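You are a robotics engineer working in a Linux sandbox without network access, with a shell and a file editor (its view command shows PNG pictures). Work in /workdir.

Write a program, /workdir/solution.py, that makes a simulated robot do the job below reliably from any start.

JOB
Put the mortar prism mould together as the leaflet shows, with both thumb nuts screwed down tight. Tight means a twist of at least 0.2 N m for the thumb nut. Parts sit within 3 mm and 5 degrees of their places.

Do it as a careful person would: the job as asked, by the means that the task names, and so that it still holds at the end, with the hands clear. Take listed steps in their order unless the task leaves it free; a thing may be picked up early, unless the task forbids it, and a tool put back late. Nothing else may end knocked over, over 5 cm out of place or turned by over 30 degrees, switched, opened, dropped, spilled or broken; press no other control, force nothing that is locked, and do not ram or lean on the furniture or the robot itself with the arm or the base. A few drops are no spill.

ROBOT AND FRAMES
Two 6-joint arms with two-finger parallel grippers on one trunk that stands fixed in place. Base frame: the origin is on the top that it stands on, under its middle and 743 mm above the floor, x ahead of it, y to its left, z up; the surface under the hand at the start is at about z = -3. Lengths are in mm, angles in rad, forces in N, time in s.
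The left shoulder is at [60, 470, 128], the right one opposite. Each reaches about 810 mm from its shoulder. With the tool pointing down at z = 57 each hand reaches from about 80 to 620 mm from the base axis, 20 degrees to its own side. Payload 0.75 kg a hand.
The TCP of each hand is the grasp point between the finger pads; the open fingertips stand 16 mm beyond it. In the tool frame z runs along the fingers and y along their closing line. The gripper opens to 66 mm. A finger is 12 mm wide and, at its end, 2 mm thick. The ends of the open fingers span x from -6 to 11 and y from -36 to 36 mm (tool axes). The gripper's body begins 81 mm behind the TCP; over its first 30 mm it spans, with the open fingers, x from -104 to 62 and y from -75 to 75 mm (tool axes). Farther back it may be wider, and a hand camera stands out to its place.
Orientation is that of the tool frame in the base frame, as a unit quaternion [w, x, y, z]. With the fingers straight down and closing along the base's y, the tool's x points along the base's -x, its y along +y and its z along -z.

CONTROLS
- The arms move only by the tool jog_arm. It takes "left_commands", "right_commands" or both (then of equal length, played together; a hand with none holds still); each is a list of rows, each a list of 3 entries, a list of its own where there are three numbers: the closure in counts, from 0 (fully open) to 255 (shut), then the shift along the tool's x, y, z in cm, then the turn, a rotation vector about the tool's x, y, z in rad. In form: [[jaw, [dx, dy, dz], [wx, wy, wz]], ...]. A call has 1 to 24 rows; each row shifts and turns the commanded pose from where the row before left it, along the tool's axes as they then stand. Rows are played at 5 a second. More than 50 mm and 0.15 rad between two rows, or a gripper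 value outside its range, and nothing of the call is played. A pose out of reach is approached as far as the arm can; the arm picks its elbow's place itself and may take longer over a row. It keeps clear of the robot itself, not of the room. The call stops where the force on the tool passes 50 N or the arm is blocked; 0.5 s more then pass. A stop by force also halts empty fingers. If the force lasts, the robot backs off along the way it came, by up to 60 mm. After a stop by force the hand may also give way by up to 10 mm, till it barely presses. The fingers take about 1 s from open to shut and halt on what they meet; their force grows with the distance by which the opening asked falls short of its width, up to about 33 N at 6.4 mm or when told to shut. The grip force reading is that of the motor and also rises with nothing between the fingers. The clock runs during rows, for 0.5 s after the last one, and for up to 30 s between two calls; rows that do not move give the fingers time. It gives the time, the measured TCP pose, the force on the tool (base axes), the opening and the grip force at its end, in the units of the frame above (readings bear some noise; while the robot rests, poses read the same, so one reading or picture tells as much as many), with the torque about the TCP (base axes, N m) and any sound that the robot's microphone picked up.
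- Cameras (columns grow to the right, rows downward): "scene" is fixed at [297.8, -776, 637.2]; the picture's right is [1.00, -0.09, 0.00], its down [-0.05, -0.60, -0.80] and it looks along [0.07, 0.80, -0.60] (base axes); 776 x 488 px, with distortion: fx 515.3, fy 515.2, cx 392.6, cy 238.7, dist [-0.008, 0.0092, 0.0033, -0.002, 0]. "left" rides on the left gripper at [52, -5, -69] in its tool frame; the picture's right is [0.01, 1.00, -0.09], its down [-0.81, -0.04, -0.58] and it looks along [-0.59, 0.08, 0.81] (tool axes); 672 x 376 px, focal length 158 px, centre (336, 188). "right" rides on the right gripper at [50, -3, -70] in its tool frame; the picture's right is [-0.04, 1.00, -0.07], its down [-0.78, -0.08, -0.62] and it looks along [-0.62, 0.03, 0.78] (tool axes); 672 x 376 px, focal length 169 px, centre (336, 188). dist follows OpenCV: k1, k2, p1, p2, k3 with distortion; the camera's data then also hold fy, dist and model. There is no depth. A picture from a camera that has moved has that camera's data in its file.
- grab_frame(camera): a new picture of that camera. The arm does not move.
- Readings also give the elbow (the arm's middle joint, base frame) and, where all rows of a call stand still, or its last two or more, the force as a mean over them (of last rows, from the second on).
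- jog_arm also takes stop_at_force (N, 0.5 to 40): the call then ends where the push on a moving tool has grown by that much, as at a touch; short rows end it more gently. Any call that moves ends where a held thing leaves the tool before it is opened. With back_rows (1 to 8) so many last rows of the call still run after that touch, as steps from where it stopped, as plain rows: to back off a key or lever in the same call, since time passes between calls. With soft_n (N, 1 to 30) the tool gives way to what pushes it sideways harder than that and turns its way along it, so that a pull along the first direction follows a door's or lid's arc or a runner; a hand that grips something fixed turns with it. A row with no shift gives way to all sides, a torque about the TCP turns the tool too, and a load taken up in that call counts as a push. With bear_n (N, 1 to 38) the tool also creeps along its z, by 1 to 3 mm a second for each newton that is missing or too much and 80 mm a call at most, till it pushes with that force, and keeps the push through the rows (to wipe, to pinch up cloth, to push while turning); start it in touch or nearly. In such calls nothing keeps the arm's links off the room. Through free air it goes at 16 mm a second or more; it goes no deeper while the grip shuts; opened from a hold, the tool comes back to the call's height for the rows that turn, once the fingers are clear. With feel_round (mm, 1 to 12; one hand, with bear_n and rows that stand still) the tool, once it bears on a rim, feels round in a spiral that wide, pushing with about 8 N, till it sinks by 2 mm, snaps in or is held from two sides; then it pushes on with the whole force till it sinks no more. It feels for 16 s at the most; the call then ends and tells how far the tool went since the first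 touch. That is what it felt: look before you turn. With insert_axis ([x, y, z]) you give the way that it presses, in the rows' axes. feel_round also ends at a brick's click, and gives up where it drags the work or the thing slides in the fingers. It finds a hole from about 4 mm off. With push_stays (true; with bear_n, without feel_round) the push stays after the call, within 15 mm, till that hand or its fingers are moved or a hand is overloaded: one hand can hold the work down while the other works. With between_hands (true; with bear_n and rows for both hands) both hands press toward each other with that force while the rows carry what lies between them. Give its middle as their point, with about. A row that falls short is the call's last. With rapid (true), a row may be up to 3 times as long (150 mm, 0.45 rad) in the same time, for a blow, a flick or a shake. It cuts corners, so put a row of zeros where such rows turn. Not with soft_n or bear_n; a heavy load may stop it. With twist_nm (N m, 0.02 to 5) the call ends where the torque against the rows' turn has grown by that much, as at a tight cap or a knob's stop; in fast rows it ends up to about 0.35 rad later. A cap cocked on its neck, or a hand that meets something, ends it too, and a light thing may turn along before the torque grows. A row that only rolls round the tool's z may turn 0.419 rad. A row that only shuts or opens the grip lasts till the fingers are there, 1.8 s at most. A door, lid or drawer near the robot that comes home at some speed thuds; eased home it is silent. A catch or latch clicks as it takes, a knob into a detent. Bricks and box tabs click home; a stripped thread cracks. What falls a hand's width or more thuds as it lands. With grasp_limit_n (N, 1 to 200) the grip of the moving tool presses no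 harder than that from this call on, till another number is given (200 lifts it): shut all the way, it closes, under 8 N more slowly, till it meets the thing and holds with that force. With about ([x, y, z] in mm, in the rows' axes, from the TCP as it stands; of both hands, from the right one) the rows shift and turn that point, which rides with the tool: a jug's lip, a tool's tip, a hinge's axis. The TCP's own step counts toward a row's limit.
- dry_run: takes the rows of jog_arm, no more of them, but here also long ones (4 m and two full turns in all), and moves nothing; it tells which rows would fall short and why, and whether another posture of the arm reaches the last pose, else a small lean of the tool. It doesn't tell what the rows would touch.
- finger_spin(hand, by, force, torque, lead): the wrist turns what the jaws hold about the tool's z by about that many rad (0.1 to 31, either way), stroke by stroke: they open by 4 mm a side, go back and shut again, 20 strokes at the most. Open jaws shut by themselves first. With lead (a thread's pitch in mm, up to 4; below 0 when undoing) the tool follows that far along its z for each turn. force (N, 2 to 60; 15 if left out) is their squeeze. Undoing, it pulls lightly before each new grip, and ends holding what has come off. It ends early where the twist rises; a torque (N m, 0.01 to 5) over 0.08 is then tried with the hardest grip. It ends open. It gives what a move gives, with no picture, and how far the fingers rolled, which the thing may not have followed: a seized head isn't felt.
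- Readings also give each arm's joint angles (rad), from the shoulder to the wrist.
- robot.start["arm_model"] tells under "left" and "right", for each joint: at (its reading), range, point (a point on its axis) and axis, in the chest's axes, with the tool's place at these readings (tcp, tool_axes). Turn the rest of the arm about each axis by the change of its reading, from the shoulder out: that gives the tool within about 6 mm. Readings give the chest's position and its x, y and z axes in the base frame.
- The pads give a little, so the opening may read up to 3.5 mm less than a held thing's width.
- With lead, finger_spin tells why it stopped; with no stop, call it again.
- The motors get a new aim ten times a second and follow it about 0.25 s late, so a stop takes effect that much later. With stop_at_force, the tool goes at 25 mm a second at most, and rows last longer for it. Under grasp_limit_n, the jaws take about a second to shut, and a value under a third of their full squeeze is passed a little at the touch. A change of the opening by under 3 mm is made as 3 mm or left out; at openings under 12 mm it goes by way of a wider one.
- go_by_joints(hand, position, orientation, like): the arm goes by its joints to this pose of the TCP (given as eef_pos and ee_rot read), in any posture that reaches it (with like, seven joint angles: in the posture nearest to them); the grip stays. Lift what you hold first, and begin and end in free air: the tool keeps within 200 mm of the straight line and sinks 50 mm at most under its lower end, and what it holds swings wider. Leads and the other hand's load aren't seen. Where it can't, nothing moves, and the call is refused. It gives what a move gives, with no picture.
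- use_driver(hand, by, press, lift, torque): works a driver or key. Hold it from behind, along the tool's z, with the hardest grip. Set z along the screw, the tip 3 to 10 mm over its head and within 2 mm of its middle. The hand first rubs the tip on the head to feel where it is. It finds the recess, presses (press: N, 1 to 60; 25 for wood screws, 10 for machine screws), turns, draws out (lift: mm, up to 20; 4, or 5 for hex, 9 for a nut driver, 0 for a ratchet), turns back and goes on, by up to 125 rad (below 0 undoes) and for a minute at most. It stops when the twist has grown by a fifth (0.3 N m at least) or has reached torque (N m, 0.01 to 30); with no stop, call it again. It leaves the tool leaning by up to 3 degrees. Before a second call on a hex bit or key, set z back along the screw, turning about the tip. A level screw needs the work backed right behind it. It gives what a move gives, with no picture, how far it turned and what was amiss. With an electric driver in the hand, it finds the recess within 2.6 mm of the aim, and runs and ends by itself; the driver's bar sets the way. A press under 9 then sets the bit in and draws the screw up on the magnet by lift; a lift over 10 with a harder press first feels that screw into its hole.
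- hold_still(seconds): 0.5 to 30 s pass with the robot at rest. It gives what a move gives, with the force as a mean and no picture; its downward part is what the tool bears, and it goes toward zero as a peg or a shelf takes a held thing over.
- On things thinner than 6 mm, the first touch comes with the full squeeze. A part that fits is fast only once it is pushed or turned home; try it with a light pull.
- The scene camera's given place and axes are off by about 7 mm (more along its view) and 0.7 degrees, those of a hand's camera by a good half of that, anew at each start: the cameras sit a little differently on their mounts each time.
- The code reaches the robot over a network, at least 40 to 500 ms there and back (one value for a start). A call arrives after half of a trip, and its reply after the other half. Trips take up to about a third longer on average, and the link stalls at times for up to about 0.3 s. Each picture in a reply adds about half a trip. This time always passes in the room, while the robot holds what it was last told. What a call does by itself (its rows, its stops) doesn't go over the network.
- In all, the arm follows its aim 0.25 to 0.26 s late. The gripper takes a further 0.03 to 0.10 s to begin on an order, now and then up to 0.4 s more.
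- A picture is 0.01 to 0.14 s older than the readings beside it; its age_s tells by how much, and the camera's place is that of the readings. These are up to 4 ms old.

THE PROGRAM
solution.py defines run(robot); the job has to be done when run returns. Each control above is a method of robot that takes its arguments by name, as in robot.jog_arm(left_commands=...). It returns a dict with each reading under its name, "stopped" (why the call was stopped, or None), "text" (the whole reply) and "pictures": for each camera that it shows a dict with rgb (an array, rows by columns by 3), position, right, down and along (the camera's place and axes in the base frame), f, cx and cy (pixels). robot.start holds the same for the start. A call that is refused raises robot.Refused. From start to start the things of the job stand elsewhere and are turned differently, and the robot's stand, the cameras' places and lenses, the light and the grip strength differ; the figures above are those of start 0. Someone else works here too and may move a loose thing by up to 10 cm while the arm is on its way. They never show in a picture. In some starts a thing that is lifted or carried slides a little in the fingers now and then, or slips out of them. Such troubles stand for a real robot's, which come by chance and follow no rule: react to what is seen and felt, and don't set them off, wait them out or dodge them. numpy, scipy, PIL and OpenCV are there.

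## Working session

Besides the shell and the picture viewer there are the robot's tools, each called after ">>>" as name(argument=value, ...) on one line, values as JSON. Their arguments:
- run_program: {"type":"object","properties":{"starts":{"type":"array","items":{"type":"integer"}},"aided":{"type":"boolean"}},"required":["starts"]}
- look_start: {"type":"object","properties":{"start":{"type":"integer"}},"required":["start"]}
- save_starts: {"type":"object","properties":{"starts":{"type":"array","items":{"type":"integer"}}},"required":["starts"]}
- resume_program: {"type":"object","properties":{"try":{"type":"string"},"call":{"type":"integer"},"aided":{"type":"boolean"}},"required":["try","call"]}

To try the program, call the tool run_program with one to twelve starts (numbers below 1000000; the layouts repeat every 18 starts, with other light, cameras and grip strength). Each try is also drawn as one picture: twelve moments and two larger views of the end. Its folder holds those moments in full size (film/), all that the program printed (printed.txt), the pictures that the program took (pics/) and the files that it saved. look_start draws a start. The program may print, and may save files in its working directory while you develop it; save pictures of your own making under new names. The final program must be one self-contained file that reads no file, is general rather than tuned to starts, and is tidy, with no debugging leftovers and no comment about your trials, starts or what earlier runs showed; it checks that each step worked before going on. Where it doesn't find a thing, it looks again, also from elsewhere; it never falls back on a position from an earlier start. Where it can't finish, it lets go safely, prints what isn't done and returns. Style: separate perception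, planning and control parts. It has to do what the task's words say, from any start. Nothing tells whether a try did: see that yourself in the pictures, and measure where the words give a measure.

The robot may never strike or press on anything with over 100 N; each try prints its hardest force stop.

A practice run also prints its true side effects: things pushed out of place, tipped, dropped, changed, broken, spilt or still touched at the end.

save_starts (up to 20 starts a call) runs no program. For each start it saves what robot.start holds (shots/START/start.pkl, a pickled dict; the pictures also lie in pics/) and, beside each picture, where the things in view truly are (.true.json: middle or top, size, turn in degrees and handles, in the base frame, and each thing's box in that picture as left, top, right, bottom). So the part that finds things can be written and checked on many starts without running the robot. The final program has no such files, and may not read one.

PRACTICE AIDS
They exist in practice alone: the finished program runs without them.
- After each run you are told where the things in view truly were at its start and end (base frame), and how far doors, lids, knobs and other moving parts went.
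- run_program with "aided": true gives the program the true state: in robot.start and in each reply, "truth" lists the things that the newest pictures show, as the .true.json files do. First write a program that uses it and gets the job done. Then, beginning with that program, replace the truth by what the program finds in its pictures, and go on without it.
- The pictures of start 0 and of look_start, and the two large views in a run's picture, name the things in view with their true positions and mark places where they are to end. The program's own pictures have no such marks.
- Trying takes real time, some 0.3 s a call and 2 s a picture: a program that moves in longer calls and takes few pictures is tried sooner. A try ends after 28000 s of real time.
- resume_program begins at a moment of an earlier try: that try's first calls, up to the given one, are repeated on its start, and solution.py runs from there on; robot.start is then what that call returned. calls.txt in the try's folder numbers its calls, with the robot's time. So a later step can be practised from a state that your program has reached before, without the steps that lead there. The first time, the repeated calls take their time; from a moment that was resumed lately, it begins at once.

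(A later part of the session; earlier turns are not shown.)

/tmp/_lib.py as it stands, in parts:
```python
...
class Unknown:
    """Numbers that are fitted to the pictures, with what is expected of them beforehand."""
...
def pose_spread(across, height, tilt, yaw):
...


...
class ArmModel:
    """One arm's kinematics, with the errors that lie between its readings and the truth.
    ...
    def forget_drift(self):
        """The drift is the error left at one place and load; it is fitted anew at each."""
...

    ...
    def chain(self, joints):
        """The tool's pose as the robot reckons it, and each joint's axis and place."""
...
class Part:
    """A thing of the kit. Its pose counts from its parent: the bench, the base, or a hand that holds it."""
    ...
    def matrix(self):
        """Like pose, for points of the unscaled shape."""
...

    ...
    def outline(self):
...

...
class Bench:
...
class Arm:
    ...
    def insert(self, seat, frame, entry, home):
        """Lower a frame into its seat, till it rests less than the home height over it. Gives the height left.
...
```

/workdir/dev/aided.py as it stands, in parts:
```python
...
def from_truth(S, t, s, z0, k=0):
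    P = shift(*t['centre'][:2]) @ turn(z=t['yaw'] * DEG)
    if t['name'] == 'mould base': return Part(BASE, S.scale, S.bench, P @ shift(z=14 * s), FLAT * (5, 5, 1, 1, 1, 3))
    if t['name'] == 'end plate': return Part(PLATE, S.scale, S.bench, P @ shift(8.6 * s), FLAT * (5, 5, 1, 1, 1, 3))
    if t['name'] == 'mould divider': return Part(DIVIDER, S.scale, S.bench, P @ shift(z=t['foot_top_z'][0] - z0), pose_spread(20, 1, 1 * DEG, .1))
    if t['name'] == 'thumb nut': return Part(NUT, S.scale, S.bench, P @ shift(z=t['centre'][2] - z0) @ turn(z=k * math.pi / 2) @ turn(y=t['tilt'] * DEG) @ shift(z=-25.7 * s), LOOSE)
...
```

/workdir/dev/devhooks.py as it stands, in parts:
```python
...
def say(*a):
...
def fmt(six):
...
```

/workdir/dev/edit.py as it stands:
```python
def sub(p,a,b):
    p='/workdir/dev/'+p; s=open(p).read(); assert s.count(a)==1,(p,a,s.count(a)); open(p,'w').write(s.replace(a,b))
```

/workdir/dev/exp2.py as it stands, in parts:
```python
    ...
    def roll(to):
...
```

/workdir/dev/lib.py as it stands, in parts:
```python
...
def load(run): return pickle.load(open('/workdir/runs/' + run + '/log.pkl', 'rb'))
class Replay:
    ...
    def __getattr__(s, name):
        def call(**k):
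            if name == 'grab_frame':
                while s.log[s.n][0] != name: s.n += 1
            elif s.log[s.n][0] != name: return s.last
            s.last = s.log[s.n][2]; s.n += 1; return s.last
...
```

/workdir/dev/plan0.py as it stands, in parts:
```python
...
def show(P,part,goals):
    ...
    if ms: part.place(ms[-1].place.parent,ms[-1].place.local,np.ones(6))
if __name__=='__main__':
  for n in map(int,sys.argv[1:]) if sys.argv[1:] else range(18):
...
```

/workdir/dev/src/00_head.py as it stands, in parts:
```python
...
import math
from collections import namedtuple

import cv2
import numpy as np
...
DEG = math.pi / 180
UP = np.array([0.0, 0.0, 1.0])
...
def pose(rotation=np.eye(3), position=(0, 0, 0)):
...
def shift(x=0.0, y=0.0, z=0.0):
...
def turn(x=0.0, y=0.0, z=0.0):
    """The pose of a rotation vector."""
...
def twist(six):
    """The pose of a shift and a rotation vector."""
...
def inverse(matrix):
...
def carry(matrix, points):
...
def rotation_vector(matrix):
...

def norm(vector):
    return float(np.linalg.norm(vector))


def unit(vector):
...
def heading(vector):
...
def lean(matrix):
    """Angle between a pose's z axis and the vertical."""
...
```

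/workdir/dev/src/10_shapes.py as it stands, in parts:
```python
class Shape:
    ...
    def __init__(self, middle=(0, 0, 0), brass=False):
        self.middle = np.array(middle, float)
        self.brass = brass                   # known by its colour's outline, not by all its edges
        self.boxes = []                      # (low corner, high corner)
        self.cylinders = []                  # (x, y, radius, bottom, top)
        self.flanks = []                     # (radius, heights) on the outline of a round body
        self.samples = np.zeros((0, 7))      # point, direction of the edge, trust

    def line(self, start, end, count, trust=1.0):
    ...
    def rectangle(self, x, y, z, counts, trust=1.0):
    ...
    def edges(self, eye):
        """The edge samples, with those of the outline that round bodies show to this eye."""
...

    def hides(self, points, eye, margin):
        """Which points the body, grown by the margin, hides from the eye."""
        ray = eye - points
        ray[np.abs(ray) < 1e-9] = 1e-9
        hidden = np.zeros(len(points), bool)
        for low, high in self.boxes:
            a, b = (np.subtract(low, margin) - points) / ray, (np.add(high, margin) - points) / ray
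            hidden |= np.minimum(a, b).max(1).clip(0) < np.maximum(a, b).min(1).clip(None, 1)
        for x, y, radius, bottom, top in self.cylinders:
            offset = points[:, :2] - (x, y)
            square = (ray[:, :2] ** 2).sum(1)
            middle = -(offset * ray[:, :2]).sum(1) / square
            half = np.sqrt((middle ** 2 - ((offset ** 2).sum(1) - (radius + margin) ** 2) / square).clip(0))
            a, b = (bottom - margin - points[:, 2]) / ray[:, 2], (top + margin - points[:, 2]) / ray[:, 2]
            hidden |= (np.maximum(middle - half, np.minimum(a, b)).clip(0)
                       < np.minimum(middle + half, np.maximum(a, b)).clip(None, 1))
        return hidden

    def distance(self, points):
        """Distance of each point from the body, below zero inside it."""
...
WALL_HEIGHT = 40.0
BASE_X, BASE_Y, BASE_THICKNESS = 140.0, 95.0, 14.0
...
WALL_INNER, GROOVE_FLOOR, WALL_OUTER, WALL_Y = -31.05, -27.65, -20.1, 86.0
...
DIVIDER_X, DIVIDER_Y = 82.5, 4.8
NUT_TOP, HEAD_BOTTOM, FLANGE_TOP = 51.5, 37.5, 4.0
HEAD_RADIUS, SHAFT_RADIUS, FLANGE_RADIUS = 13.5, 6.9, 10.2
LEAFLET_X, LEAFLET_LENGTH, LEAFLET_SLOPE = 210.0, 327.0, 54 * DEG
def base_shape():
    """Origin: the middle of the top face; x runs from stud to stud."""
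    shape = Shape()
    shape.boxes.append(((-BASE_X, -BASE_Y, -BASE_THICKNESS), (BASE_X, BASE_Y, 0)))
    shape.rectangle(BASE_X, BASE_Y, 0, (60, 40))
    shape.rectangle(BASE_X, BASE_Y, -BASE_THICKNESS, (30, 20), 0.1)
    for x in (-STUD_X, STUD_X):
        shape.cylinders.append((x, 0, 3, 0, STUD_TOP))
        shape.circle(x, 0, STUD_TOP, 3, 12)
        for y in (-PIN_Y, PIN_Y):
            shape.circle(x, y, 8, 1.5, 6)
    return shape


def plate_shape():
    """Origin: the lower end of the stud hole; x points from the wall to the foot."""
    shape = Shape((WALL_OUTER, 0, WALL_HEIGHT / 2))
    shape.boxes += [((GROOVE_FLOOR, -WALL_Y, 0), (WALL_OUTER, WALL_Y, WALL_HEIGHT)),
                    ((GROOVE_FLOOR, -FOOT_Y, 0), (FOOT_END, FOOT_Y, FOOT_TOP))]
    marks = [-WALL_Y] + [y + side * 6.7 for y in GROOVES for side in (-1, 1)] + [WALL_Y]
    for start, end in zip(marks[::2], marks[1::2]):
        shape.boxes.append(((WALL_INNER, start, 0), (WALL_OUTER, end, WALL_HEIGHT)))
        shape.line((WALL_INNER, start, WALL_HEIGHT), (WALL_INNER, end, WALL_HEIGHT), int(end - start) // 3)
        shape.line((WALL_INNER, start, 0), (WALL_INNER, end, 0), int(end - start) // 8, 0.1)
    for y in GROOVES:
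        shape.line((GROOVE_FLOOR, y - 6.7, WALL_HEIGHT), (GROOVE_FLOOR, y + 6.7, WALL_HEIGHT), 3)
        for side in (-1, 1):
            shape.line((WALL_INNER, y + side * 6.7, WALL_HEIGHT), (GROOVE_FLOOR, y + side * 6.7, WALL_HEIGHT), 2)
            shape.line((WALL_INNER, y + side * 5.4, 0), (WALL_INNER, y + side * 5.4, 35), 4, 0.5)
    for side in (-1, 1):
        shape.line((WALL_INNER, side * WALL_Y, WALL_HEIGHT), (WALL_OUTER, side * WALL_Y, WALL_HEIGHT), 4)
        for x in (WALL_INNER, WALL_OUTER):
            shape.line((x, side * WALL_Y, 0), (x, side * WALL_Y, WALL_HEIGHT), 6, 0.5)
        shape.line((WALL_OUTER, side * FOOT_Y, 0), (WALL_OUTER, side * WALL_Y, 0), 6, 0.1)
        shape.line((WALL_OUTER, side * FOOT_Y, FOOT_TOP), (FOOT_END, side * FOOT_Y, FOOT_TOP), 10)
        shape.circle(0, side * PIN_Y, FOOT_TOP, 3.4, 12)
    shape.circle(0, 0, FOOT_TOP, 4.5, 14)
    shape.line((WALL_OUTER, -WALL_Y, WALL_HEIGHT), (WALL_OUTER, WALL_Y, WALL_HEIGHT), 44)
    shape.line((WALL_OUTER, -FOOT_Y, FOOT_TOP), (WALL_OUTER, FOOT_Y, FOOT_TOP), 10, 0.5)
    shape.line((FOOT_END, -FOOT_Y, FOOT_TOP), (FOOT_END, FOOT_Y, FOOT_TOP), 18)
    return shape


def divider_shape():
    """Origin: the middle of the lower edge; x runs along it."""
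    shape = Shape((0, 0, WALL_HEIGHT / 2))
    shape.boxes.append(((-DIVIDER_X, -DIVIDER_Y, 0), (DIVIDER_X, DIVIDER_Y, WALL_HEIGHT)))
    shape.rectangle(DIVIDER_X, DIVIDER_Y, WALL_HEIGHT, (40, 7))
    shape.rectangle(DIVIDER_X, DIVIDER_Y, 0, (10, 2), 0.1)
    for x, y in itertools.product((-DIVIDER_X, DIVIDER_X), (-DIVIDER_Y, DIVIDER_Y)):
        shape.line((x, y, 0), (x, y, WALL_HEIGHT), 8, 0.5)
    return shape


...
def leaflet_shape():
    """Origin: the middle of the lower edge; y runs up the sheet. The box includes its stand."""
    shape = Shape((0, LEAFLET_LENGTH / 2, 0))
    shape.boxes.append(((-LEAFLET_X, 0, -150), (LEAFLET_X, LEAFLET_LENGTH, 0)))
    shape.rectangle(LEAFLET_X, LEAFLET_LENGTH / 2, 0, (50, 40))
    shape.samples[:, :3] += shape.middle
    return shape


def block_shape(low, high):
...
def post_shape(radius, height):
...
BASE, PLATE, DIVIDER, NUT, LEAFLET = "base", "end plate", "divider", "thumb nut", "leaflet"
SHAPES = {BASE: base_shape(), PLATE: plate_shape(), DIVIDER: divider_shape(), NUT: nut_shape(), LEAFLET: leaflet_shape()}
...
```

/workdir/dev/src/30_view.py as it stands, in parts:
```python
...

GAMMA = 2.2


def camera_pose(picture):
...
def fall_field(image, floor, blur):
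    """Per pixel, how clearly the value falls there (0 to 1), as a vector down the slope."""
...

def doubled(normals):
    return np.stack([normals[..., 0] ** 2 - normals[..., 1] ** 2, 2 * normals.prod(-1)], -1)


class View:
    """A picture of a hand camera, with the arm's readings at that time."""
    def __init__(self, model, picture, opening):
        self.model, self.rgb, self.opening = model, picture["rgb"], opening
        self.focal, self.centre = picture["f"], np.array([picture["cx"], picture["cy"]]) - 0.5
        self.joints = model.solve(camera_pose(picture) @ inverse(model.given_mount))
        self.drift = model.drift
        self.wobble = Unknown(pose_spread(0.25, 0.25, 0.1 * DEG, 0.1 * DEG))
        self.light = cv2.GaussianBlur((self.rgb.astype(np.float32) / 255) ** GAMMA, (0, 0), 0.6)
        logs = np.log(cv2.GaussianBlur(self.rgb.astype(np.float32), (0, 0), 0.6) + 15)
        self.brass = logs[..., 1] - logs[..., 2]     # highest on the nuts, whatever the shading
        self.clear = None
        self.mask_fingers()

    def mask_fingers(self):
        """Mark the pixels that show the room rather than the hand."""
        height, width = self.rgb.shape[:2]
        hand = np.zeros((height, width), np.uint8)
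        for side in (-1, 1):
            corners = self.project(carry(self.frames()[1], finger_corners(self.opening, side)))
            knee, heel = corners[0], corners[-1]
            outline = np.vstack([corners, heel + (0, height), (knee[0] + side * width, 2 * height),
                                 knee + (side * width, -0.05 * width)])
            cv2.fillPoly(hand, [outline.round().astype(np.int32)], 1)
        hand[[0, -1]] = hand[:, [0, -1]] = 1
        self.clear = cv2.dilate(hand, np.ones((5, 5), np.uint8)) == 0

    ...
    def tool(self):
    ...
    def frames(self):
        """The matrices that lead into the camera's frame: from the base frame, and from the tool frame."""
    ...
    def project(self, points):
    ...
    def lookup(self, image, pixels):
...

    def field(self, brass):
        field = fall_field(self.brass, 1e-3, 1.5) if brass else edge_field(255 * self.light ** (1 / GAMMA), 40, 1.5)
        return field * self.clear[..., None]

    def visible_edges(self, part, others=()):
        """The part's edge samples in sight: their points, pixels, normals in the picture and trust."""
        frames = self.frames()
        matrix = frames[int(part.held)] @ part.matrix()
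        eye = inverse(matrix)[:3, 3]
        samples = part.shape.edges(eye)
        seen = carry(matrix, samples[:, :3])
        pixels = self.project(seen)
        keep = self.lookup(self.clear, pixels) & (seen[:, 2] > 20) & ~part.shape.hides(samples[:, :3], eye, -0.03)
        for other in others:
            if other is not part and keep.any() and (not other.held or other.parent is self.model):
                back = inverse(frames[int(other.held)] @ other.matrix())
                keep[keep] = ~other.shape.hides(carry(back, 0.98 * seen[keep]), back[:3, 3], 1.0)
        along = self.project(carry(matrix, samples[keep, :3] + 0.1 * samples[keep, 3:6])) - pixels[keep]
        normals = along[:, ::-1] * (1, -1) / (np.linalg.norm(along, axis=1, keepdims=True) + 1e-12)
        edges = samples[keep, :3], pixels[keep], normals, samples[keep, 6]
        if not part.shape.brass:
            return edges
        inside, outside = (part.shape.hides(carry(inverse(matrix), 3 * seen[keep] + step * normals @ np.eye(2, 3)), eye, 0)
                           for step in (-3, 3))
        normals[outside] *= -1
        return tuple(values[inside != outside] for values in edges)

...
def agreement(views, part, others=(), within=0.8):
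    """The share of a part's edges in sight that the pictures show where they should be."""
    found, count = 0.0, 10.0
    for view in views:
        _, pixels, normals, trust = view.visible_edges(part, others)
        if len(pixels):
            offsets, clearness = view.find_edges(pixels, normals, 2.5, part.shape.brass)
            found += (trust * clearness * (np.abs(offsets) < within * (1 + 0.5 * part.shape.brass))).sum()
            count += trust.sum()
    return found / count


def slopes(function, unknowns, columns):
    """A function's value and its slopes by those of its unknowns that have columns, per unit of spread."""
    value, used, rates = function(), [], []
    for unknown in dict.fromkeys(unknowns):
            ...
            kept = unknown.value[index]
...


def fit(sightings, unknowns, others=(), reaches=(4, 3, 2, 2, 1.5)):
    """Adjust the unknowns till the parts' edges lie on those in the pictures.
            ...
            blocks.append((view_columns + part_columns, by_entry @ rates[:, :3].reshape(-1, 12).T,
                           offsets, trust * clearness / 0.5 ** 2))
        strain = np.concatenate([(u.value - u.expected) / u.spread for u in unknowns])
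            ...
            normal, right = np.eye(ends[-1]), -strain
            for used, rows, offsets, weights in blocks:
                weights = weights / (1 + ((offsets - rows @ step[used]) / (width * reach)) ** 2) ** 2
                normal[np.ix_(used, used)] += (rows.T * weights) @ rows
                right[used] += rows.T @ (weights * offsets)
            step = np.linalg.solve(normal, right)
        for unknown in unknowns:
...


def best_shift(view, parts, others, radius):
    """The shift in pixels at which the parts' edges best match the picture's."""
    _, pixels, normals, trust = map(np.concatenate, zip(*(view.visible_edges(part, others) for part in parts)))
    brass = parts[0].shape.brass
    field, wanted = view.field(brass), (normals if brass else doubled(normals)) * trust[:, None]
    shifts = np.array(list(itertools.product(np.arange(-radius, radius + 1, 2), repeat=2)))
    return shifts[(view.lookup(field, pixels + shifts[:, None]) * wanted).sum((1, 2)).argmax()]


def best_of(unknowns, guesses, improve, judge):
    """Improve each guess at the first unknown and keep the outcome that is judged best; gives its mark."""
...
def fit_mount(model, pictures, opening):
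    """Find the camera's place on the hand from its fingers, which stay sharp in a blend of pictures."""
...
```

View /tmp/a.png

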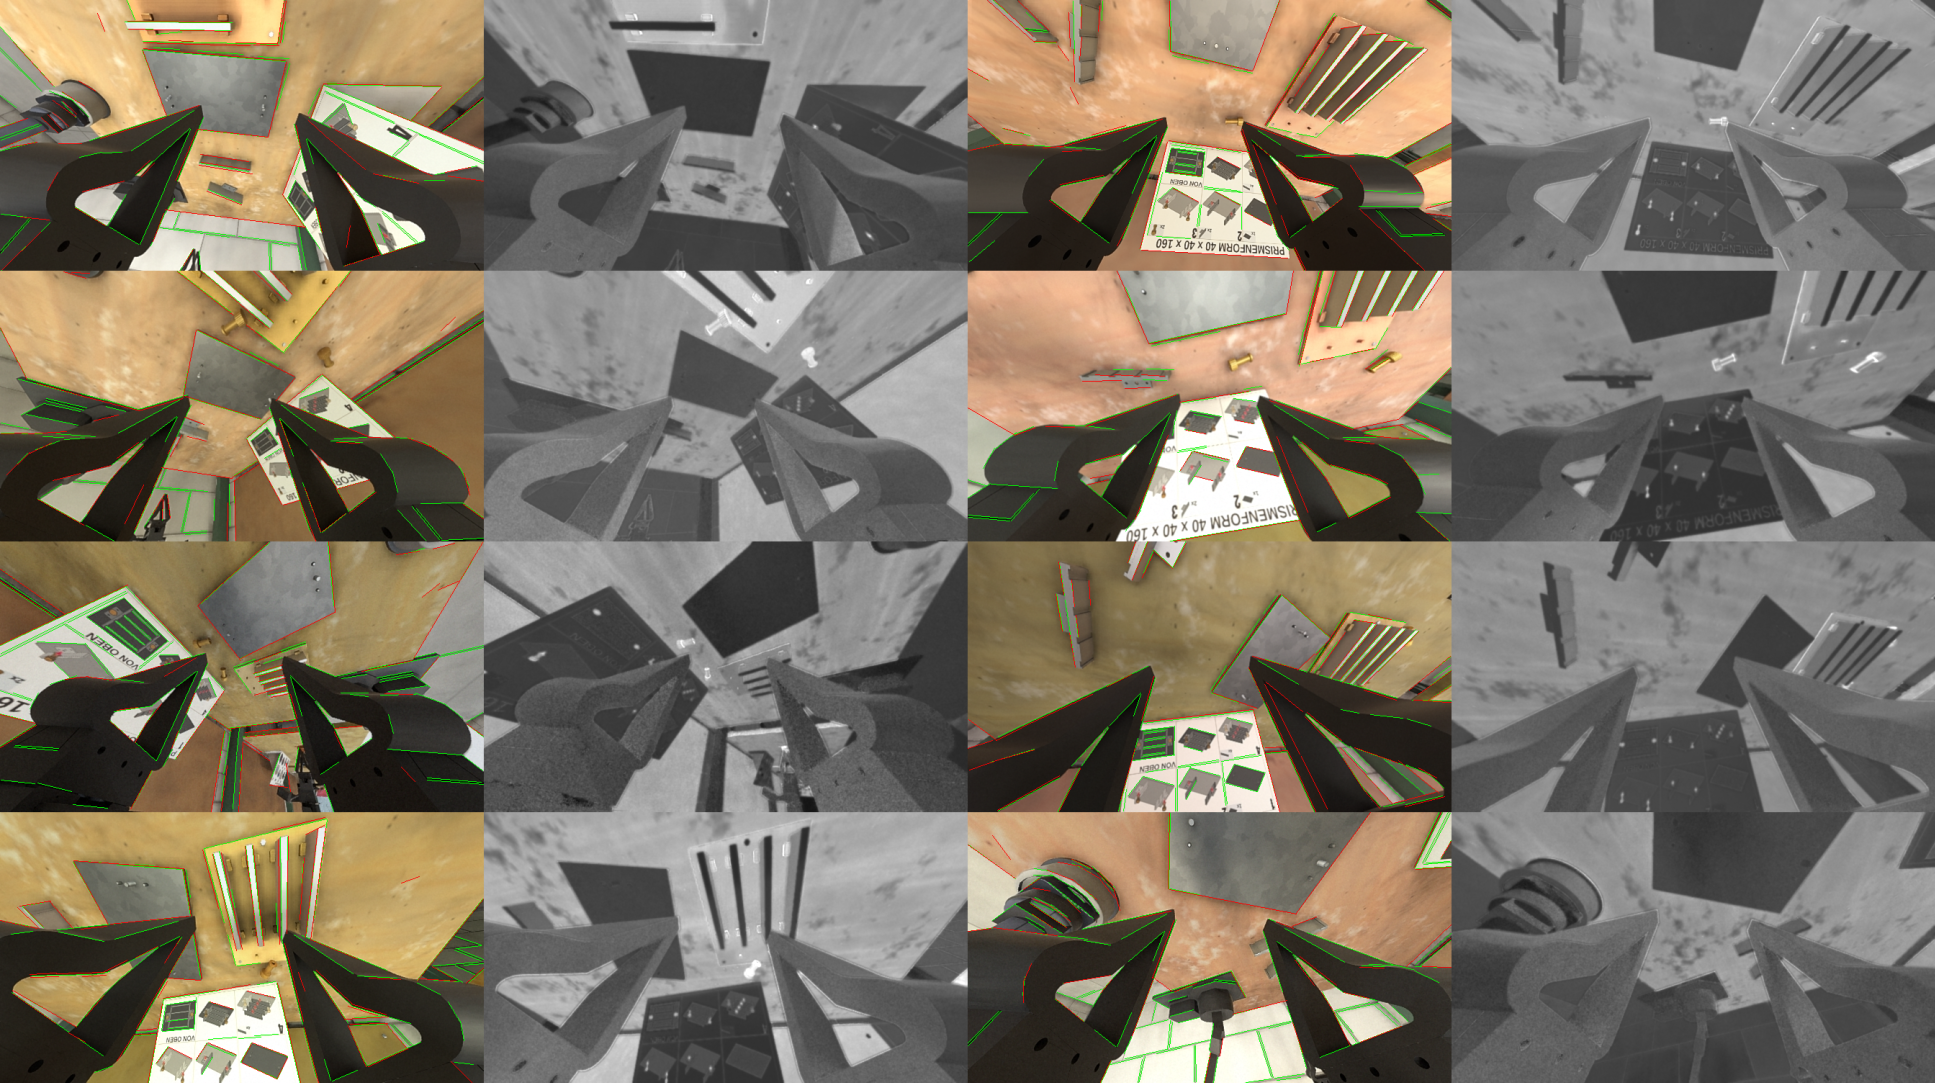

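```bash
cd /workdir/dev; python3 - <<'E'
from edit import sub
sub('src/00_head.py','from collections import namedtuple\n','from collections import namedtuple\nfrom functools import cached_property\n')
sub('src/00_head.py','''def norm(vector):''','''def along(start, end):
    """The frame at the start of a line, with x along it and z as upright as can be."""
    x = unit(np.subtract(end, start))
    y = unit(np.cross(UP, x))
    return pose(np.column_stack([x, y, np.cross(x, y)]), start)


def norm(vector):''')
sub('src/10_shapes.py','''        self.samples = np.zeros((0, 7)) ''','''        self.ridges = []                     # (start, end) of the long edges by which it is found
        self.samples = np.zeros((0, 7)) ''')
sub('src/10_shapes.py','''    shape.rectangle(BASE_X, BASE_Y, 0, (60, 40))
''','''    shape.ridges = [((-BASE_X, BASE_Y, 0), (BASE_X, BASE_Y, 0)), ((BASE_X, -BASE_Y, 0), (BASE_X, BASE_Y, 0))]
    shape.rectangle(BASE_X, BASE_Y, 0, (60, 40))
''')
sub('src/10_shapes.py','''    marks = [-WALL_Y]''','''    shape.ridges = [((x, -WALL_Y, z), (x, WALL_Y, z)) for x in (WALL_OUTER, WALL_INNER) for z in (WALL_HEIGHT, 0)]
    marks = [-WALL_Y]''')
sub('src/10_shapes.py','''    shape.rectangle(DIVIDER_X, DIVIDER_Y, WALL_HEIGHT, (40, 7))
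''','''    shape.ridges = [((-DIVIDER_X, DIVIDER_Y, WALL_HEIGHT), (DIVIDER_X, DIVIDER_Y, WALL_HEIGHT))]
    shape.rectangle(DIVIDER_X, DIVIDER_Y, WALL_HEIGHT, (40, 7))
''')
sub('src/10_shapes.py','''    shape.rectangle(LEAFLET_X, LEAFLET_LENGTH / 2''','''    shape.ridges = [((-LEAFLET_X, 0, 0), (LEAFLET_X, 0, 0))]
    shape.rectangle(LEAFLET_X, LEAFLET_LENGTH / 2''')
sub('src/30_view.py','''        self.clear = None
        self.mask_fingers()
''','''        self.warmth = logs[..., 0] - logs[..., 2]    # lowest on steel and paper
        self.clear = self.mask_fingers()
''')
sub('src/30_view.py','''        self.clear = cv2.dilate(hand''','''        return cv2.dilate(hand''')
sub('src/30_view.py','''    def field(self, brass):
        field = fall_field(self.brass, 1e-3, 1.5) if brass else edge_field(255 * self.light ** (1 / GAMMA), 40, 1.5)
        return field * self.clear[..., None]
''','''    def pixels(self, points):
        return self.project(carry(self.frames()[0], points))

    def at_height(self, pixels, heights):
        """Where the rays through these pixels meet those heights."""
        camera = inverse(self.frames()[0])
        rays = np.insert((pixels - self.centre) / self.focal, 2, 1, -1) @ camera[:3, :3].T
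        return camera[:3, 3] + rays * ((heights - camera[2, 3]) / np.minimum(rays[..., 2], -1e-3))[..., None]

    @cached_property
    def edge_field(self):
        return edge_field(255 * self.light ** (1 / GAMMA), 40, 1.5) * self.clear[..., None]

    @cached_property
    def brass_field(self):
        return fall_field(self.brass, 1e-3, 1.5) * self.clear[..., None]

    @cached_property
    def segments(self):
        """The straight edges in the picture, as pairs of pixels."""
        images = cv2.cvtColor(self.rgb, cv2.COLOR_RGB2GRAY), (200 * self.warmth + 70).clip(0, 255).astype(np.uint8)
        found = [cv2.createLineSegmentDetector().detect(image)[0] for image in images]
        ends = np.vstack([np.zeros((0, 2, 2))] + [lines.reshape(-1, 2, 2) for lines in found if lines is not None])
        return ends[(np.linalg.norm(ends[:, 0] - ends[:, 1], axis=1) > 25) & self.lookup(self.clear, ends.mean(1))]

    def support(self, pixels, normals, brass=False):
        """How well the picture bears out edges with these normals at these pixels, from -1 to 1."""
        if brass:
            return (self.lookup(self.brass_field, pixels) * normals).sum(-1)
        return (self.lookup(self.edge_field, pixels) * doubled(normals)).sum(-1)
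''')
sub('src/30_view.py','''def best_shift(view, parts, others, radius):
    """The shift in pixels at which the parts' edges best match the picture's."""
    _, pixels, normals, trust = map(np.concatenate, zip(*(view.visible_edges(part, others) for part in parts)))
    brass = parts[0].shape.brass
    field, wanted = view.field(brass), (normals if brass else doubled(normals)) * trust[:, None]
    shifts = np.array(list(itertools.product(np.arange(-radius, radius + 1, 2), repeat=2)))
    return shifts[(view.lookup(field, pixels + shifts[:, None]) * wanted).sum((1, 2)).argmax()]
''','''def best_shift(view, part, others, radius):
    """The shift in pixels at which a part's edges best match the picture's."""
    _, pixels, normals, trust = view.visible_edges(part, others)
    shifts = np.array(list(itertools.product(np.arange(-radius, radius + 1, 2), repeat=2)))
    return shifts[(view.support(pixels + shifts[:, None], normals, part.shape.brass) @ trust).argmax()]
''')
sub('src/30_view.py','''def slopes(function''','''def in_sight(view, part, others=()):
    """How much of a part's edges a picture can show."""
    return view.visible_edges(part, others)[3].sum()


def slopes(function''')
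sub('src/30_view.py','''                           offsets, trust * clearness / 0.5 ** 2))''','''                           offsets, trust * clearness / 0.5 ** 2, part.shape.brass))''')
sub('src/30_view.py','''            for used, rows, offsets, weights in blocks:
                weights = weights / (1 + ((offsets - rows @ step[used]) / (width * reach)) ** 2) ** 2
                normal[np.ix_(used, used)] += (rows.T * weights) @ rows
                right[used] += rows.T @ (weights * offsets)
''','''            for used, rows, offsets, weights, brass in blocks:
                weights = weights / (1 + ((offsets - rows @ step[used]) / (width * reach)) ** 2) ** 2
                weighted = rows.T * weights
                if brass:                    # colour bleeds, so an outline that is wider all round tells little
                    weighted -= np.outer(weighted.sum(1), weights) / (weights.sum() + 10)
                normal[np.ix_(used, used)] += weighted @ rows
                right[used] += weighted @ offsets
''')
E
cat > src/35_search.py <<'E'

def straight_lines(views, end_heights, lengths, region):
    """The pictures' straight edges as lines in the room, best first.

    Each gets that pair of heights for its ends which the other pictures bear out best.
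    """
    lines = []
    for view in views:
        ends = view.at_height(view.segments[:, None], np.array(end_heights))
        middle = ends[:, len(end_heights) // 2]
        length = np.linalg.norm(middle[:, 0] - middle[:, 1], axis=1)
        ends = ends[(lengths[0] < length) & (length < lengths[1]) & region(middle.mean(1))]
        support = np.zeros(ends.shape[:2])
        for other in views:
            first, last = np.moveaxis(other.pixels(ends), 2, 0)
            support += other.support(np.linspace(first, last, 10)[1:-1], normals_of(last - first)).mean(0)
        lines += [(marks.max() * norm(np.subtract(*pairs[marks.argmax()])), pairs[marks.argmax()])
                  for marks, pairs in zip(support, ends)]
    return [line for _, line in sorted(lines, key=lambda entry: -entry[0])]


def poses_on_lines(shape, size, lines, rolls):
    """The poses that lay one of a shape's ridges on one of the lines, end on end, rolled about it."""
    on_lines = [along(*line[::way]) for line in lines for way in (1, -1)]
    on_ridges = [turn(x=way * roll) @ inverse(along(*size * np.array(ridge[::way])))
                 for ridge in shape.ridges for way in (1, -1) for roll in rolls]
    return (np.reshape(on_lines, (-1, 1, 4, 4)) @ np.array(on_ridges)).reshape(-1, 4, 4)


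def rough_marks(views, shape, size, poses):
    """For many poses at once, how well the pictures bear out a steel shape's edges."""
    samples = shape.samples[shape.samples[:, 6] > 0.3][::3]
    points, ahead = (size * (samples[:, :3] + step * samples[:, 3:6]) @ poses[:, :3, :3].transpose(0, 2, 1)
                     + poses[:, None, :3, 3] for step in (0, 1))
    marks = np.zeros(len(poses))
    for view in views:
        pixels = view.pixels(points)
        marks += view.support(pixels, normals_of(view.pixels(ahead) - pixels)).clip(0) @ samples[:, 6]
    return marks


def brass_spots(views, height, region, count):
    """The places at this height that are brassier than nearly all round them, best first."""
    grid = np.insert(np.mgrid[0:720:4.0, -660:660:4.0].transpose(1, 2, 0), 2, height, -1)
    ring = [(round(7 * math.cos(angle)), round(7 * math.sin(angle))) for angle in np.arange(8) * math.pi / 4]
    total, weight = np.zeros(grid.shape[:2]), np.full(grid.shape[:2], 0.5)
    for view in views:
        pixels = view.pixels(grid)
        brass = cv2.blur(view.lookup(view.brass, pixels), (3, 3))
        around = np.sort([np.roll(brass, step, (0, 1)) for step in ring], 0)[-3]
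        seen = view.lookup(view.clear, pixels) * (250 / np.linalg.norm(grid - view.tool()[:3, 3], axis=2).clip(200)) ** 3
        total += seen * (brass - around)
        weight += seen
    contrast = total / weight * region(grid)
    peaks = np.argwhere((contrast == cv2.dilate(contrast, np.ones((9, 9), np.uint8))) & (contrast > 0))
    return [grid[tuple(peak)] for peak in sorted(peaks, key=lambda peak: -contrast[tuple(peak)])[:count]]


def nut_marks(views, size, poses):
    """For many poses at once, how well the pictures bear out a nut's brass flanks and ends."""
    heights = np.array([2, 10, 17, 24, 31, 40, 44, 49])[:, None]
    radii = np.array([FLANGE_RADIUS] + [SHAFT_RADIUS] * 4 + [HEAD_RADIUS] * 3)[:, None]
    axis, mouth, marks = poses[:, None, :3, 2], poses[:, None, :3, 3], np.zeros(len(poses))
    for view in views:
        aside = np.cross(axis, mouth - inverse(view.frames()[0])[:3, 3])
        aside /= np.linalg.norm(aside, axis=2, keepdims=True)
        far = np.cross(aside, axis)
        for offset, outward in ((heights * axis + radii * aside, aside), (heights * axis - radii * aside, -aside),
                                (NUT_TOP * axis, axis), (0 * axis, -axis)):
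            pixels = view.pixels(mouth + size * offset)
            normals = view.pixels(mouth + size * offset + outward) - pixels
            marks += view.support(pixels, normals / (np.linalg.norm(normals, axis=2, keepdims=True) + 1e-9), True).sum(1)
    return marks


E
python3 - <<'E'
from edit import sub
sub('src/35_search.py','''        far = np.cross(aside, axis)
''','')
sub('src/30_view.py','''def doubled(normals):''','''def normals_of(directions):
    return directions[..., ::-1] * (1, -1) / (np.linalg.norm(directions, axis=-1, keepdims=True) + 1e-12)


def doubled(normals):''')
sub('src/30_view.py','''        along = self.project(carry(matrix, samples[keep, :3] + 0.1 * samples[keep, 3:6])) - pixels[keep]
        normals = along[:, ::-1] * (1, -1) / (np.linalg.norm(along, axis=1, keepdims=True) + 1e-12)
''','''        normals = normals_of(self.project(carry(matrix, samples[keep, :3] + 0.1 * samples[keep, 3:6])) - pixels[keep])
''')
E
cat > src/40_scene.py <<'E'
FLAT = pose_spread(4, 0.1, 0.05 * DEG, 3 * DEG)        # how well a part on a flat top is known
LOOSE = pose_spread(4, 3, 6 * DEG, 6 * DEG)            # a part that may lean on something
SEATED = pose_spread(2, 2, 1.5 * DEG, 1.5 * DEG)
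IN_HAND = np.array([3, 0.4, 3, 1 * DEG, 5 * DEG, 1 * DEG])
SEEN = 0.45                                            # the agreement at which a part counts as seen
KIT = {PLATE: 2, DIVIDER: 4, NUT: 2}


def on_bench(points):
    return (60 < points[..., 0]) & (points[..., 0] < 700) & (np.abs(points[..., 1]) < 640)


def mid_bench(points):
    return on_bench(points) & (np.abs(points[..., 1]) < 360)


class Scene:
    """What is known of the bench and the things on it."""

    def __init__(self):
        self.bench, self.scale = Bench(), Unknown(0.06, 1.0)
        self.base, self.parts = None, []
        self.fixtures = [Part("camera mast", Unknown(1, 1), self.bench, local, FLAT, shape) for local, shape in
                         ((shift(0, 10), post_shape(58, 70)), (shift(45, 10) @ turn(y=-0.34), post_shape(30, 600)))]

    @property
    def size(self):
        return self.scale.value[0]

    def obstacles(self):
        return [part for part in self.parts if not part.held] + self.fixtures

    def named(self, name):
        return [part for part in self.parts if part.name == name]

    def loose(self, name):
        return [part for part in self.named(name) if not part.fitted]

    def missing(self):
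        return [name for name, count in KIT.items() for _ in range(count - len(self.named(name)))]

    def lying_nut(self):
        """A nut on its side about the origin, with its head toward x."""
        return shift(z=12.3 * self.size) @ turn(y=85.5 * DEG) @ shift(z=-NUT_TOP / 2 * self.size)

    def new_part(self, name, where, spread, scale=None):
        return Part(name, scale or self.scale, self.bench, inverse(self.bench.pose()) @ where, spread)

    def is_vacant(self, points, depth):
        """For each set of points, whether none lies that deep in the bench or in a known part."""
        flat = points.reshape(-1, 3)
        gaps = [part.distance(flat) for part in self.parts if not part.held] + [flat[:, 2] - self.bench.height.value]
        return (np.min(gaps, 0) > -depth).reshape(points.shape[:-1]).all(-1)

    def spot_base(self, view):
        """The base as one picture shows it, before the arm's errors are known; or None."""
        shape, top = SHAPES[BASE], self.bench.height.value[0] + BASE_THICKNESS
        lines = [line for z in (-20, 0, 20) for line in straight_lines([view], [(top + z, top + z)], (90, 330), mid_bench)]
        poses = poses_on_lines(shape, self.size, lines, [0])
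        face = np.array(list(itertools.product(range(-120, 121, 30), range(-75, 76, 30), [0], [1])))
        pixels = view.pixels((face @ poses.transpose(0, 2, 1))[..., :3])
        grey = view.warmth < np.percentile(view.warmth[view.clear], (5, 70)).mean()
        plain = view.lookup(view.clear & grey & (np.linalg.norm(view.edge_field, axis=2) < 0.2), pixels).mean(1)
        found = []
        for index in np.argsort(-plain * rough_marks([view], shape, self.size, poses))[:6]:
            base = self.new_part(BASE, poses[index], pose_spread(20, 20, 4 * DEG, 5 * DEG))
            fit([(view, base)], [base.error], (), (12, 9, 6, 4, 3, 2))
            if plain[index] > 0.5 and in_sight(view, base) > 130 and agreement([view], base) > 0.65:
                found.append(base)
        return max(found, key=lambda base: agreement([view], base) * in_sight(view, base), default=None)

    def find_base(self, views):
        """Place the base and bring those views that show it well into line with it; gives these views."""
        spotted = {view: base for view in views if (base := self.spot_base(view))}
        if not spotted:
            return []
        middle = np.median([base.middle() for base in spotted.values()], 0)
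        yaw = heading(min(spotted.values(), key=lambda base: norm(base.middle() - middle)).pose()[:, 0])
        local = shift(*middle[:2], BASE_THICKNESS * self.size) @ turn(z=yaw)
        self.base = Part(BASE, self.scale, self.bench, local, FLAT * (10, 10, 1, 1, 1, 3))
        self.parts, aligned = [self.base], []
        for (view, base), half in itertools.product(spotted.items(), (0, math.pi)):
            miss = self.base.pose() @ turn(z=half) @ inverse(base.pose())
            if norm(base.middle() - self.base.middle()) < 70 and norm(rotation_vector(miss)) < 14 * DEG:
                drift = twist(view.drift.value) @ inverse(view.tool()) @ miss @ view.tool()
                view.drift.value = np.r_[drift[:3, 3], rotation_vector(drift)]
                aligned.append(view)
        return aligned

    def calibrate(self, views, finger_sightings):
        """Fit the arms' errors, the kit's scale and all parts to the views together."""
        models = dict.fromkeys(view.model for view in views)
        unknowns = ([self.scale, self.bench.height] + [part.error for part in self.parts] + [view.drift for view in views]
                    + [unknown for model in models for unknown in model.unknowns()])
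        sightings = [(view, part) for part in self.parts for view in near(views, part.middle())]
        fit(finger_sightings + sightings, unknowns, self.parts, (3, 4, 3, 2, 2, 1.5))

    def find_leaflet(self, views):
        """The leaflet stands in the hands' way. Tells whether it was found."""
        level, found = self.bench.height.value[0], []
        lines = straight_lines(views, [(level, level)], (100, 520), lambda points: on_bench(points) & (points[..., 0] > 380))
        for size in (0.92, 1.0, 1.08):
            poses = poses_on_lines(SHAPES[LEAFLET], size, lines[:40], [LEAFLET_SLOPE])
            for index in np.argsort(-rough_marks(views, SHAPES[LEAFLET], size, poses))[:3]:
                leaflet = self.new_part(LEAFLET, poses[index], pose_spread(20, 20, 2 * DEG, 3 * DEG), Unknown(0.06, size))
                fit([(view, leaflet) for view in views], [leaflet.error, leaflet.scale], (), (10, 7, 4, 3))
                found.append((agreement(views, leaflet, within=2.0), leaflet))
        mark, leaflet = max(found, key=lambda entry: entry[0], default=(0, None))
        say('   leaflet', [round(m, 2) for m, _ in found])  # DEV
        self.fixtures += [leaflet] * int(mark > SEEN)
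        return mark > SEEN

    def add_rack(self):
        """The dividers stand on a low board that reaches out ahead of them."""
        dividers = self.named(DIVIDER)
        x, y, _ = np.median([part.middle() for part in dividers], 0)
        yaw = np.median([math.atan(math.tan(heading(part.pose()[:, 0]))) for part in dividers])
        self.fixtures.append(Part("rack", self.scale, self.bench, shift(x, y) @ turn(z=yaw), FLAT,
                                  block_shape((-80, -92, 0), (180, 92, 4))))

    def guesses(self, name, views, region):
        """Poses in which the pictures may show a part, best first."""
        level, shape = self.bench.height.value[0], SHAPES[name]
        if name == NUT:
            spots = [spot for z in (14, 26, 44, 58) for spot in brass_spots(views, level + z, region, 4)]
            lies = [shift(x, y) @ turn(z=yaw * DEG) @ turn(y=tilt * DEG) @ shift(z=-41 * self.size)
                    for x, y in itertools.product((-4, 0, 4), repeat=2)
                    for tilt, yaw in [(0, 0), (180, 0)] + list(itertools.product((72, 90), range(0, 360, 15)))]
            poses = (np.reshape([shift(*spot) for spot in spots], (-1, 1, 4, 4)) @ np.array(lies)).reshape(-1, 4, 4)
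        else:
            heights = list(itertools.product(level + np.arange(0, 101, 4), repeat=2))
            lines = [line for line in straight_lines(views, heights, (55, 230), region)
                     if self.is_vacant(np.linspace(*line, 5)[:, None], -2.5).mean() > 0.5]
            poses = poses_on_lines(shape, self.size, lines[:40], np.arange(0, 360, 15) * DEG)
        poses = poses[self.is_vacant(self.size * shape.core() @ poses[:, :3, :3].transpose(0, 2, 1) + poses[:, None, :3, 3], 0)]
        marks = nut_marks(views, self.size, poses) if name == NUT else rough_marks(views, shape, self.size, poses)
        return poses[np.argsort(-marks)]

    def find(self, name, views, region=on_bench):
        """Look for one more part of this name, however it lies. Tells whether it was found."""
        tried, found = [], []
        for where in self.guesses(name, views, region)[:400]:
            part = self.new_part(name, where, LOOSE)
            if len(tried) < 12 and all(other.distance(part.outline()).max() > 5 for other in tried):
                tried.append(self.new_part(name, where, LOOSE))
                close = near(views, part.middle())[:6]
                fit([(view, part) for view in close], [part.error], self.parts, (5, 4, 3, 2, 1.5))
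                if self.is_vacant(carry(part.matrix(), part.shape.core()), 0):
                    found.append((agreement(close, part, self.parts), part))
        mark, part = max(found, key=lambda entry: entry[0], default=(0, None))
        say('   find', name, ' '.join('%.2f@%d,%d' % (m, *p.middle()[:2]) for m, p in found))  # DEV
        self.parts += [part] * int(mark > SEEN)
        return mark > SEEN

    def refit(self, views, part, radius):
        """Fit a part anew, which may lie up to that many pixels off in the last view. Gives its agreement."""
        view = views[-1]
        extras = [] if part.held else [view.drift] + [v.wobble for v in views]
        frame = view.frames()[int(part.held)]
        to_parent = inverse(frame if part.held else frame @ part.parent.pose())[:3, :3]
        step = to_parent @ np.r_[best_shift(view, part, self.parts, radius), 0] * carry(frame, part.middle())[2] / view.focal
        guesses = [part.error.value.copy(), part.error.value + np.r_[step * (part.error.spread[:3] > 1), 0, 0, 0]]
        return best_of([part.error] + extras, guesses,
                       lambda: fit([(v, part) for v in views], [part.error] + extras, self.parts, (8, 6, 4, 3, 2, 1.5)),
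                       lambda: agreement([view], part, self.parts))

    def take_bearings(self, views):
        """Find the hand's drift from the base, where that is in sight."""
        sightings = [(view, self.base) for view in views]
        fit(sightings, [views[-1].drift] + [view.wobble for view in views], self.parts, (6, 4, 3, 2, 2, 1.5))
        return agreement(views[-1:], self.base, self.parts)


E
python3 - <<'E'
from edit import sub
sub('src/30_view.py','''def slopes(function''','''def near(views, point):
    """The views that show this point from nearby, the nearest first."""
    showing = [view for view in views if view.lookup(view.clear, view.pixels(point + AROUND)).any()]
    ranked = sorted((norm(view.tool()[:3, 3] - point), index) for index, view in enumerate(showing))
    return [showing[index] for distance, index in ranked if distance < 430]


def slopes(function''')
sub('src/30_view.py','GAMMA = 2.2\n','GAMMA = 2.2\nAROUND = np.array([(0, 0, 0), (25, 0, 0), (-25, 0, 0), (0, 25, 0), (0, -25, 0)])\n')
sub('src/10_shapes.py','''    def hides(self''','''    def core(self):
        """Some points well inside the body."""
        corners = [itertools.product(*zip(np.add(low, 2.5), np.subtract(high, 2.5))) for low, high in self.boxes[:2]]
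        axes = [[(x, y, bottom + 2), (x, y, top - 2)] for x, y, _, bottom, top in self.cylinders]
        points = np.array(list(itertools.chain(*corners, *axes)))
        return np.vstack([points, (points[:8] + points[:8].mean(0)) / 2])

    def hides(self''')
E
cat > surv0.py <<'E'
from lib import *
import time
def survey(run):
    st,L=load(run); S=Scene(); views=[]; fs=[]; t=time.time()
    for side in ('left','right'):
        m=ArmModel(st,side); P=[r['pictures'][side] for nm,k,r in L if nm=='grab_frame' and k['camera']==side][:9]
        fs.append(fit_mount(m,P,66.1))
        for p in P: m.forget_drift(); m.drift.spread*=.5; views.append(View(m,p,66.1))
    t1=time.time(); al=S.find_base(views); print(run,'base in',[views.index(v) for v in al],'%.0f %.0fs'%(t1-t,time.time()-t1))
    S.calibrate(al,fs); S.calibrate(views,fs); t1=time.time()
    for name in S.missing(): S.find(name,views)
    t2=time.time(); S.calibrate(views,fs); S.find_leaflet(views)
    T=st['truth']; b=T[0]; print('  scale %.4f %.4f z %.1f %.0f'%(S.size,b['size'][0]/280,S.bench.height.value[0],b['foot_top_z'][0]),'%.0f %.0fs'%(t2-t1,time.time()-t2), 'maxdrift',fmt(np.abs([v.drift.value for v in views]).max(0)))
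    for p in S.parts+S.fixtures[2:]:
        c=carry(p.matrix(),{BASE:(0,0,2),PLATE:(-8.6,0,20)}.get(p.name,p.shape.middle)); ts=[t for t in T if t['name'].endswith(p.name)]
        if not ts: continue
        t=min(ts,key=lambda t:norm(c-t['centre'])); e=c-t['centre']
        if norm(e)>4 or (p.name in (PLATE,DIVIDER) and min(lean(p.pose()),math.pi-lean(p.pose()))>.03): print('  OFF',p.name,e,'lean %.1f'%(lean(p.pose())/DEG),t['tilt'],p.size*420 if p.name==LEAFLET else '',t['size'])
    return S,views
if __name__=='__main__':
    for n in sys.argv[1:]: S,V=survey(n if '_' in n else '013_start'+n)
E
python3 surv0.py 18 19 20
```

```text
013_start18 base in [2, 3, 5, 6, 11, 14, 15] 1 3s
   find end plate 0.60@584,32 0.76@611,-258 0.72@592,31 0.67@609,-223 0.64@583,32 0.64@583,32
   find end plate 0.60@584,32 0.72@592,31 0.64@583,32 0.64@583,32 0.74@592,23 0.45@363,178
   find divider 0.67@304,182 0.66@304,182 0.63@376,183 0.59@304,189 0.63@303,183 0.61@304,173 0.62@303,186 0.63@376,183 0.64@376,183 0.64@376,183 0.60@295,176 0.67@295,177
   find divider 0.67@377,183 0.68@378,183 0.63@367,182 0.66@376,183 0.62@294,177 0.59@403,-53 0.43@371,-161 0.44@371,-159
   find divider 0.59@403,-53 0.43@371,-161 0.44@371,-159 0.62@389,-53 0.51@301,161 0.42@368,-160 0.64@499,43 0.32@292,162 0.65@501,43
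   find divider 0.59@403,-53 0.43@371,-161 0.44@371,-159 0.62@389,-53 0.51@301,161 0.42@368,-160 0.32@292,162 0.52@294,127 0.47@369,-160
   find thumb nut 0.27@326,256 0.23@326,253 0.26@318,256 0.29@323,259 0.29@314,259 0.22@318,252 0.30@274,323 0.20@293,253 0.24@295,260 0.23@297,257 0.20@298,256 0.30@320,250
   find thumb nut 0.27@326,256 0.23@326,253 0.26@318,256 0.29@323,259 0.29@314,259 0.22@318,252 0.30@274,323 0.20@293,253 0.24@295,260 0.23@297,257 0.20@298,256 0.30@320,250
   leaflet [np.float64(0.47), np.float64(0.45), np.float64(0.44), np.float64(0.81), np.float64(0.77), np.float64(0.81), np.float64(0.82), np.float64(0.83), np.float64(0.88)]
  scale 0.9505 0.9536 z -1.7 -3 54 2s maxdrift [0.8 0.8 1.1 | 0.16 0.15 0.18]
  OFF end plate [217.54  95.88  13.26] lean 142.2 0  [43.0, 164.0, 38.0]
  OFF end plate [224.76 200.55  -8.46] lean 139.9 0  [43.0, 164.0, 38.0]
  OFF divider [ 71.82  -0.52 -20.56] lean 95.9 0  [157.0, 10.0, 38.0]
  OFF divider [ 195.48 -140.37   -6.45] lean 125.3 0  [157.0, 10.0, 38.0]
  OFF divider [  83.67 -237.99   -4.52] lean 127.9 0  [157.0, 10.0, 38.0]
  OFF leaflet [-0.39 -0.83  6.68] lean 53.0 0 450.29000965513035 [452.0, 207.0, 285.0]
013_start19 base in [2, 5, 6, 7, 11, 12] 1 2s
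   find end plate 0.63@538,-94 0.59@528,-93 0.55@532,-94 0.64@538,-92 0.56@532,-89 0.35@273,124 0.59@528,-92 0.38@269,124 0.56@576,-143 0.35@262,124 0.35@282,136 0.36@286,172
   find end plate 0.35@273,124 0.38@269,124 0.35@262,124 0.35@282,136 0.36@286,172 0.36@270,131 0.36@282,130 0.38@277,172 0.43@283,132 0.50@448,124 0.47@448,124 0.51@447,112
   find divider 0.51@266,107 0.52@266,104 0.48@266,112 0.45@263,109 0.54@579,-140 0.52@264,113 0.61@280,156 0.62@574,-140 0.59@280,149 0.46@265,96 0.41@263,103 0.52@266,107
   find divider 0.51@266,107 0.52@266,104 0.48@266,112 0.45@263,109 0.52@264,113 0.61@280,156 0.59@280,149 0.46@265,96 0.41@263,103 0.52@266,107 0.46@267,114 0.77@576,-203
   find divider 0.51@266,107 0.52@266,104 0.48@266,112 0.45@263,109 0.52@264,113 0.61@280,156 0.59@280,149 0.46@265,96 0.41@263,103 0.52@266,107 0.46@267,114 0.61@278,155
   find divider 0.51@266,107 0.52@266,104 0.48@266,112 0.45@263,109 0.52@264,113 0.46@265,96 0.41@263,103 0.52@266,107 0.46@267,114 0.50@265,116 0.51@269,112 0.55@266,107
   find thumb nut 0.77@539,70 0.78@540,70 0.76@539,70 0.77@539,70 0.42@539,70 0.76@539,70 0.75@540,69 0.77@539,70 0.42@539,70 0.77@539,70 0.43@539,70 0.37@540,69
   find thumb nut 0.34@220,87 0.19@305,81 0.17@313,85 0.20@310,80 0.18@306,88 0.22@308,85 0.28@219,85 0.16@305,88 0.23@310,80 0.35@279,8 0.37@283,16 0.22@305,130
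   leaflet [np.float64(0.84), np.float64(0.84), np.float64(0.83), np.float64(0.83), np.float64(0.8), np.float64(0.69), np.float64(0.62), np.float64(0.64), np.float64(0.61)]
  scale 1.0395 1.0393 z -10.9 -9 57 2s maxdrift [0.9 0.5 1.0 | 0.11 0.10 0.15]
  OFF base [ 3.31 -2.34 -2.78] lean 0.0 0  [291.0, 198.0, 33.0]
  OFF end plate [264.43 268.1  -13.58] lean 129.9 0  [47.0, 179.0, 42.0]
  OFF end plate [159.53 471.66   7.94] lean 128.4 0  [47.0, 179.0, 42.0]
  OFF divider [ 315.68 -201.06   -7.45] lean 154.3 0  [172.0, 10.0, 42.0]
  OFF divider [ 316.32 -262.53  -15.81] lean 136.0 0  [172.0, 10.0, 42.0]
  OFF divider [ 4.38 -0.95 -3.13] lean 0.4 0  [172.0, 10.0, 42.0]
  OFF divider [ 4.09 -1.44 -3.28] lean 1.1 0  [172.0, 10.0, 42.0]
  OFF thumb nut [ 5.38 -3.03 -3.25] lean 86.1 86  [28.0, 28.0, 54.0]
  OFF leaflet [ 4.62 -0.84 -1.7 ] lean 52.2 0 385.2623268619782 [390.0, 179.0, 246.0]
013_start20 base in [2, 3, 5, 6, 8, 12, 15, 16] 1 3s
   find end plate 0.62@557,203 0.75@334,-192 0.70@566,-56 0.74@564,-49 0.70@566,-54 0.58@557,201 0.58@556,201 0.69@573,-57 0.75@565,-56 0.71@565,-49
   find end plate 0.62@557,203 0.75@334,-192 0.58@557,201 0.58@556,201 0.62@557,203 0.68@558,202 0.66@558,195 0.62@558,191 0.61@559,203 0.56@558,190 0.59@558,202 0.76@565,201
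   find divider 0.70@280,201 0.70@280,200 0.70@280,201 0.67@280,201 0.73@356,200 0.58@522,152 0.71@356,198 0.65@280,196 0.65@279,207
   find divider 0.70@280,201 0.70@280,200 0.70@280,201 0.67@280,201 0.58@522,152 0.65@280,196 0.65@279,207 0.63@279,193
   find divider 0.58@522,152 0.57@333,-186 0.58@555,167 0.56@340,-188
   find divider 0.58@522,152 0.57@333,-186 0.56@340,-188 0.56@520,167
   find thumb nut 0.74@476,45 0.74@476,45 0.73@476,45 0.80@484,187 0.73@476,45 0.68@485,186 0.74@476,45 0.65@476,44 0.80@484,187 0.74@476,45 0.36@472,47 0.74@476,45
   find thumb nut 0.74@476,45 0.74@476,45 0.73@476,45 0.73@476,45 0.74@476,45 0.65@476,44 0.74@476,45 0.36@472,47 0.74@476,45 0.50@476,44 0.75@476,45 0.74@476,45
   leaflet [np.float64(0.58), np.float64(0.55), np.float64(0.73), np.float64(0.84), np.float64(0.83), np.float64(0.82), np.float64(0.96), np.float64(0.96), np.float64(0.77)]
  scale 0.9809 0.9893 z -6.1 -6 52 2s maxdrift [0.9 0.7 1.1 | 0.20 0.28 0.21]
  OFF base [-4.74 -0.12 -0.15] lean 0.0 0  [277.0, 188.0, 32.0]
  OFF end plate [222.87 145.94   4.44] lean 142.3 0  [44.0, 170.0, 40.0]
  OFF end plate [237.94 405.29 -10.42] lean 143.1 0  [44.0, 170.0, 40.0]
  OFF divider [ 72.15  -3.06 -23.22] lean 97.5 0  [163.0, 10.0, 40.0]
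  OFF divider [-4.71 -0.91  0.35] lean 0.8 0  [163.0, 10.0, 40.0]
  OFF divider [271.24 -34.65   0.32] lean 136.8 0  [163.0, 10.0, 40.0]
  OFF divider [237.89 -50.37 -21.64] lean 71.5 0  [163.0, 10.0, 40.0]
  OFF thumb nut [-5.32 -0.3   0.45] lean 85.2 86  [27.0, 27.0, 51.0]
  OFF thumb nut [-4.11  0.32 -0.29] lean 86.5 86  [27.0, 27.0, 51.0]
  OFF leaflet [-19.62  -0.71  14.86] lean 60.6 0 428.60229846827747 [428.0, 196.0, 270.0]
```

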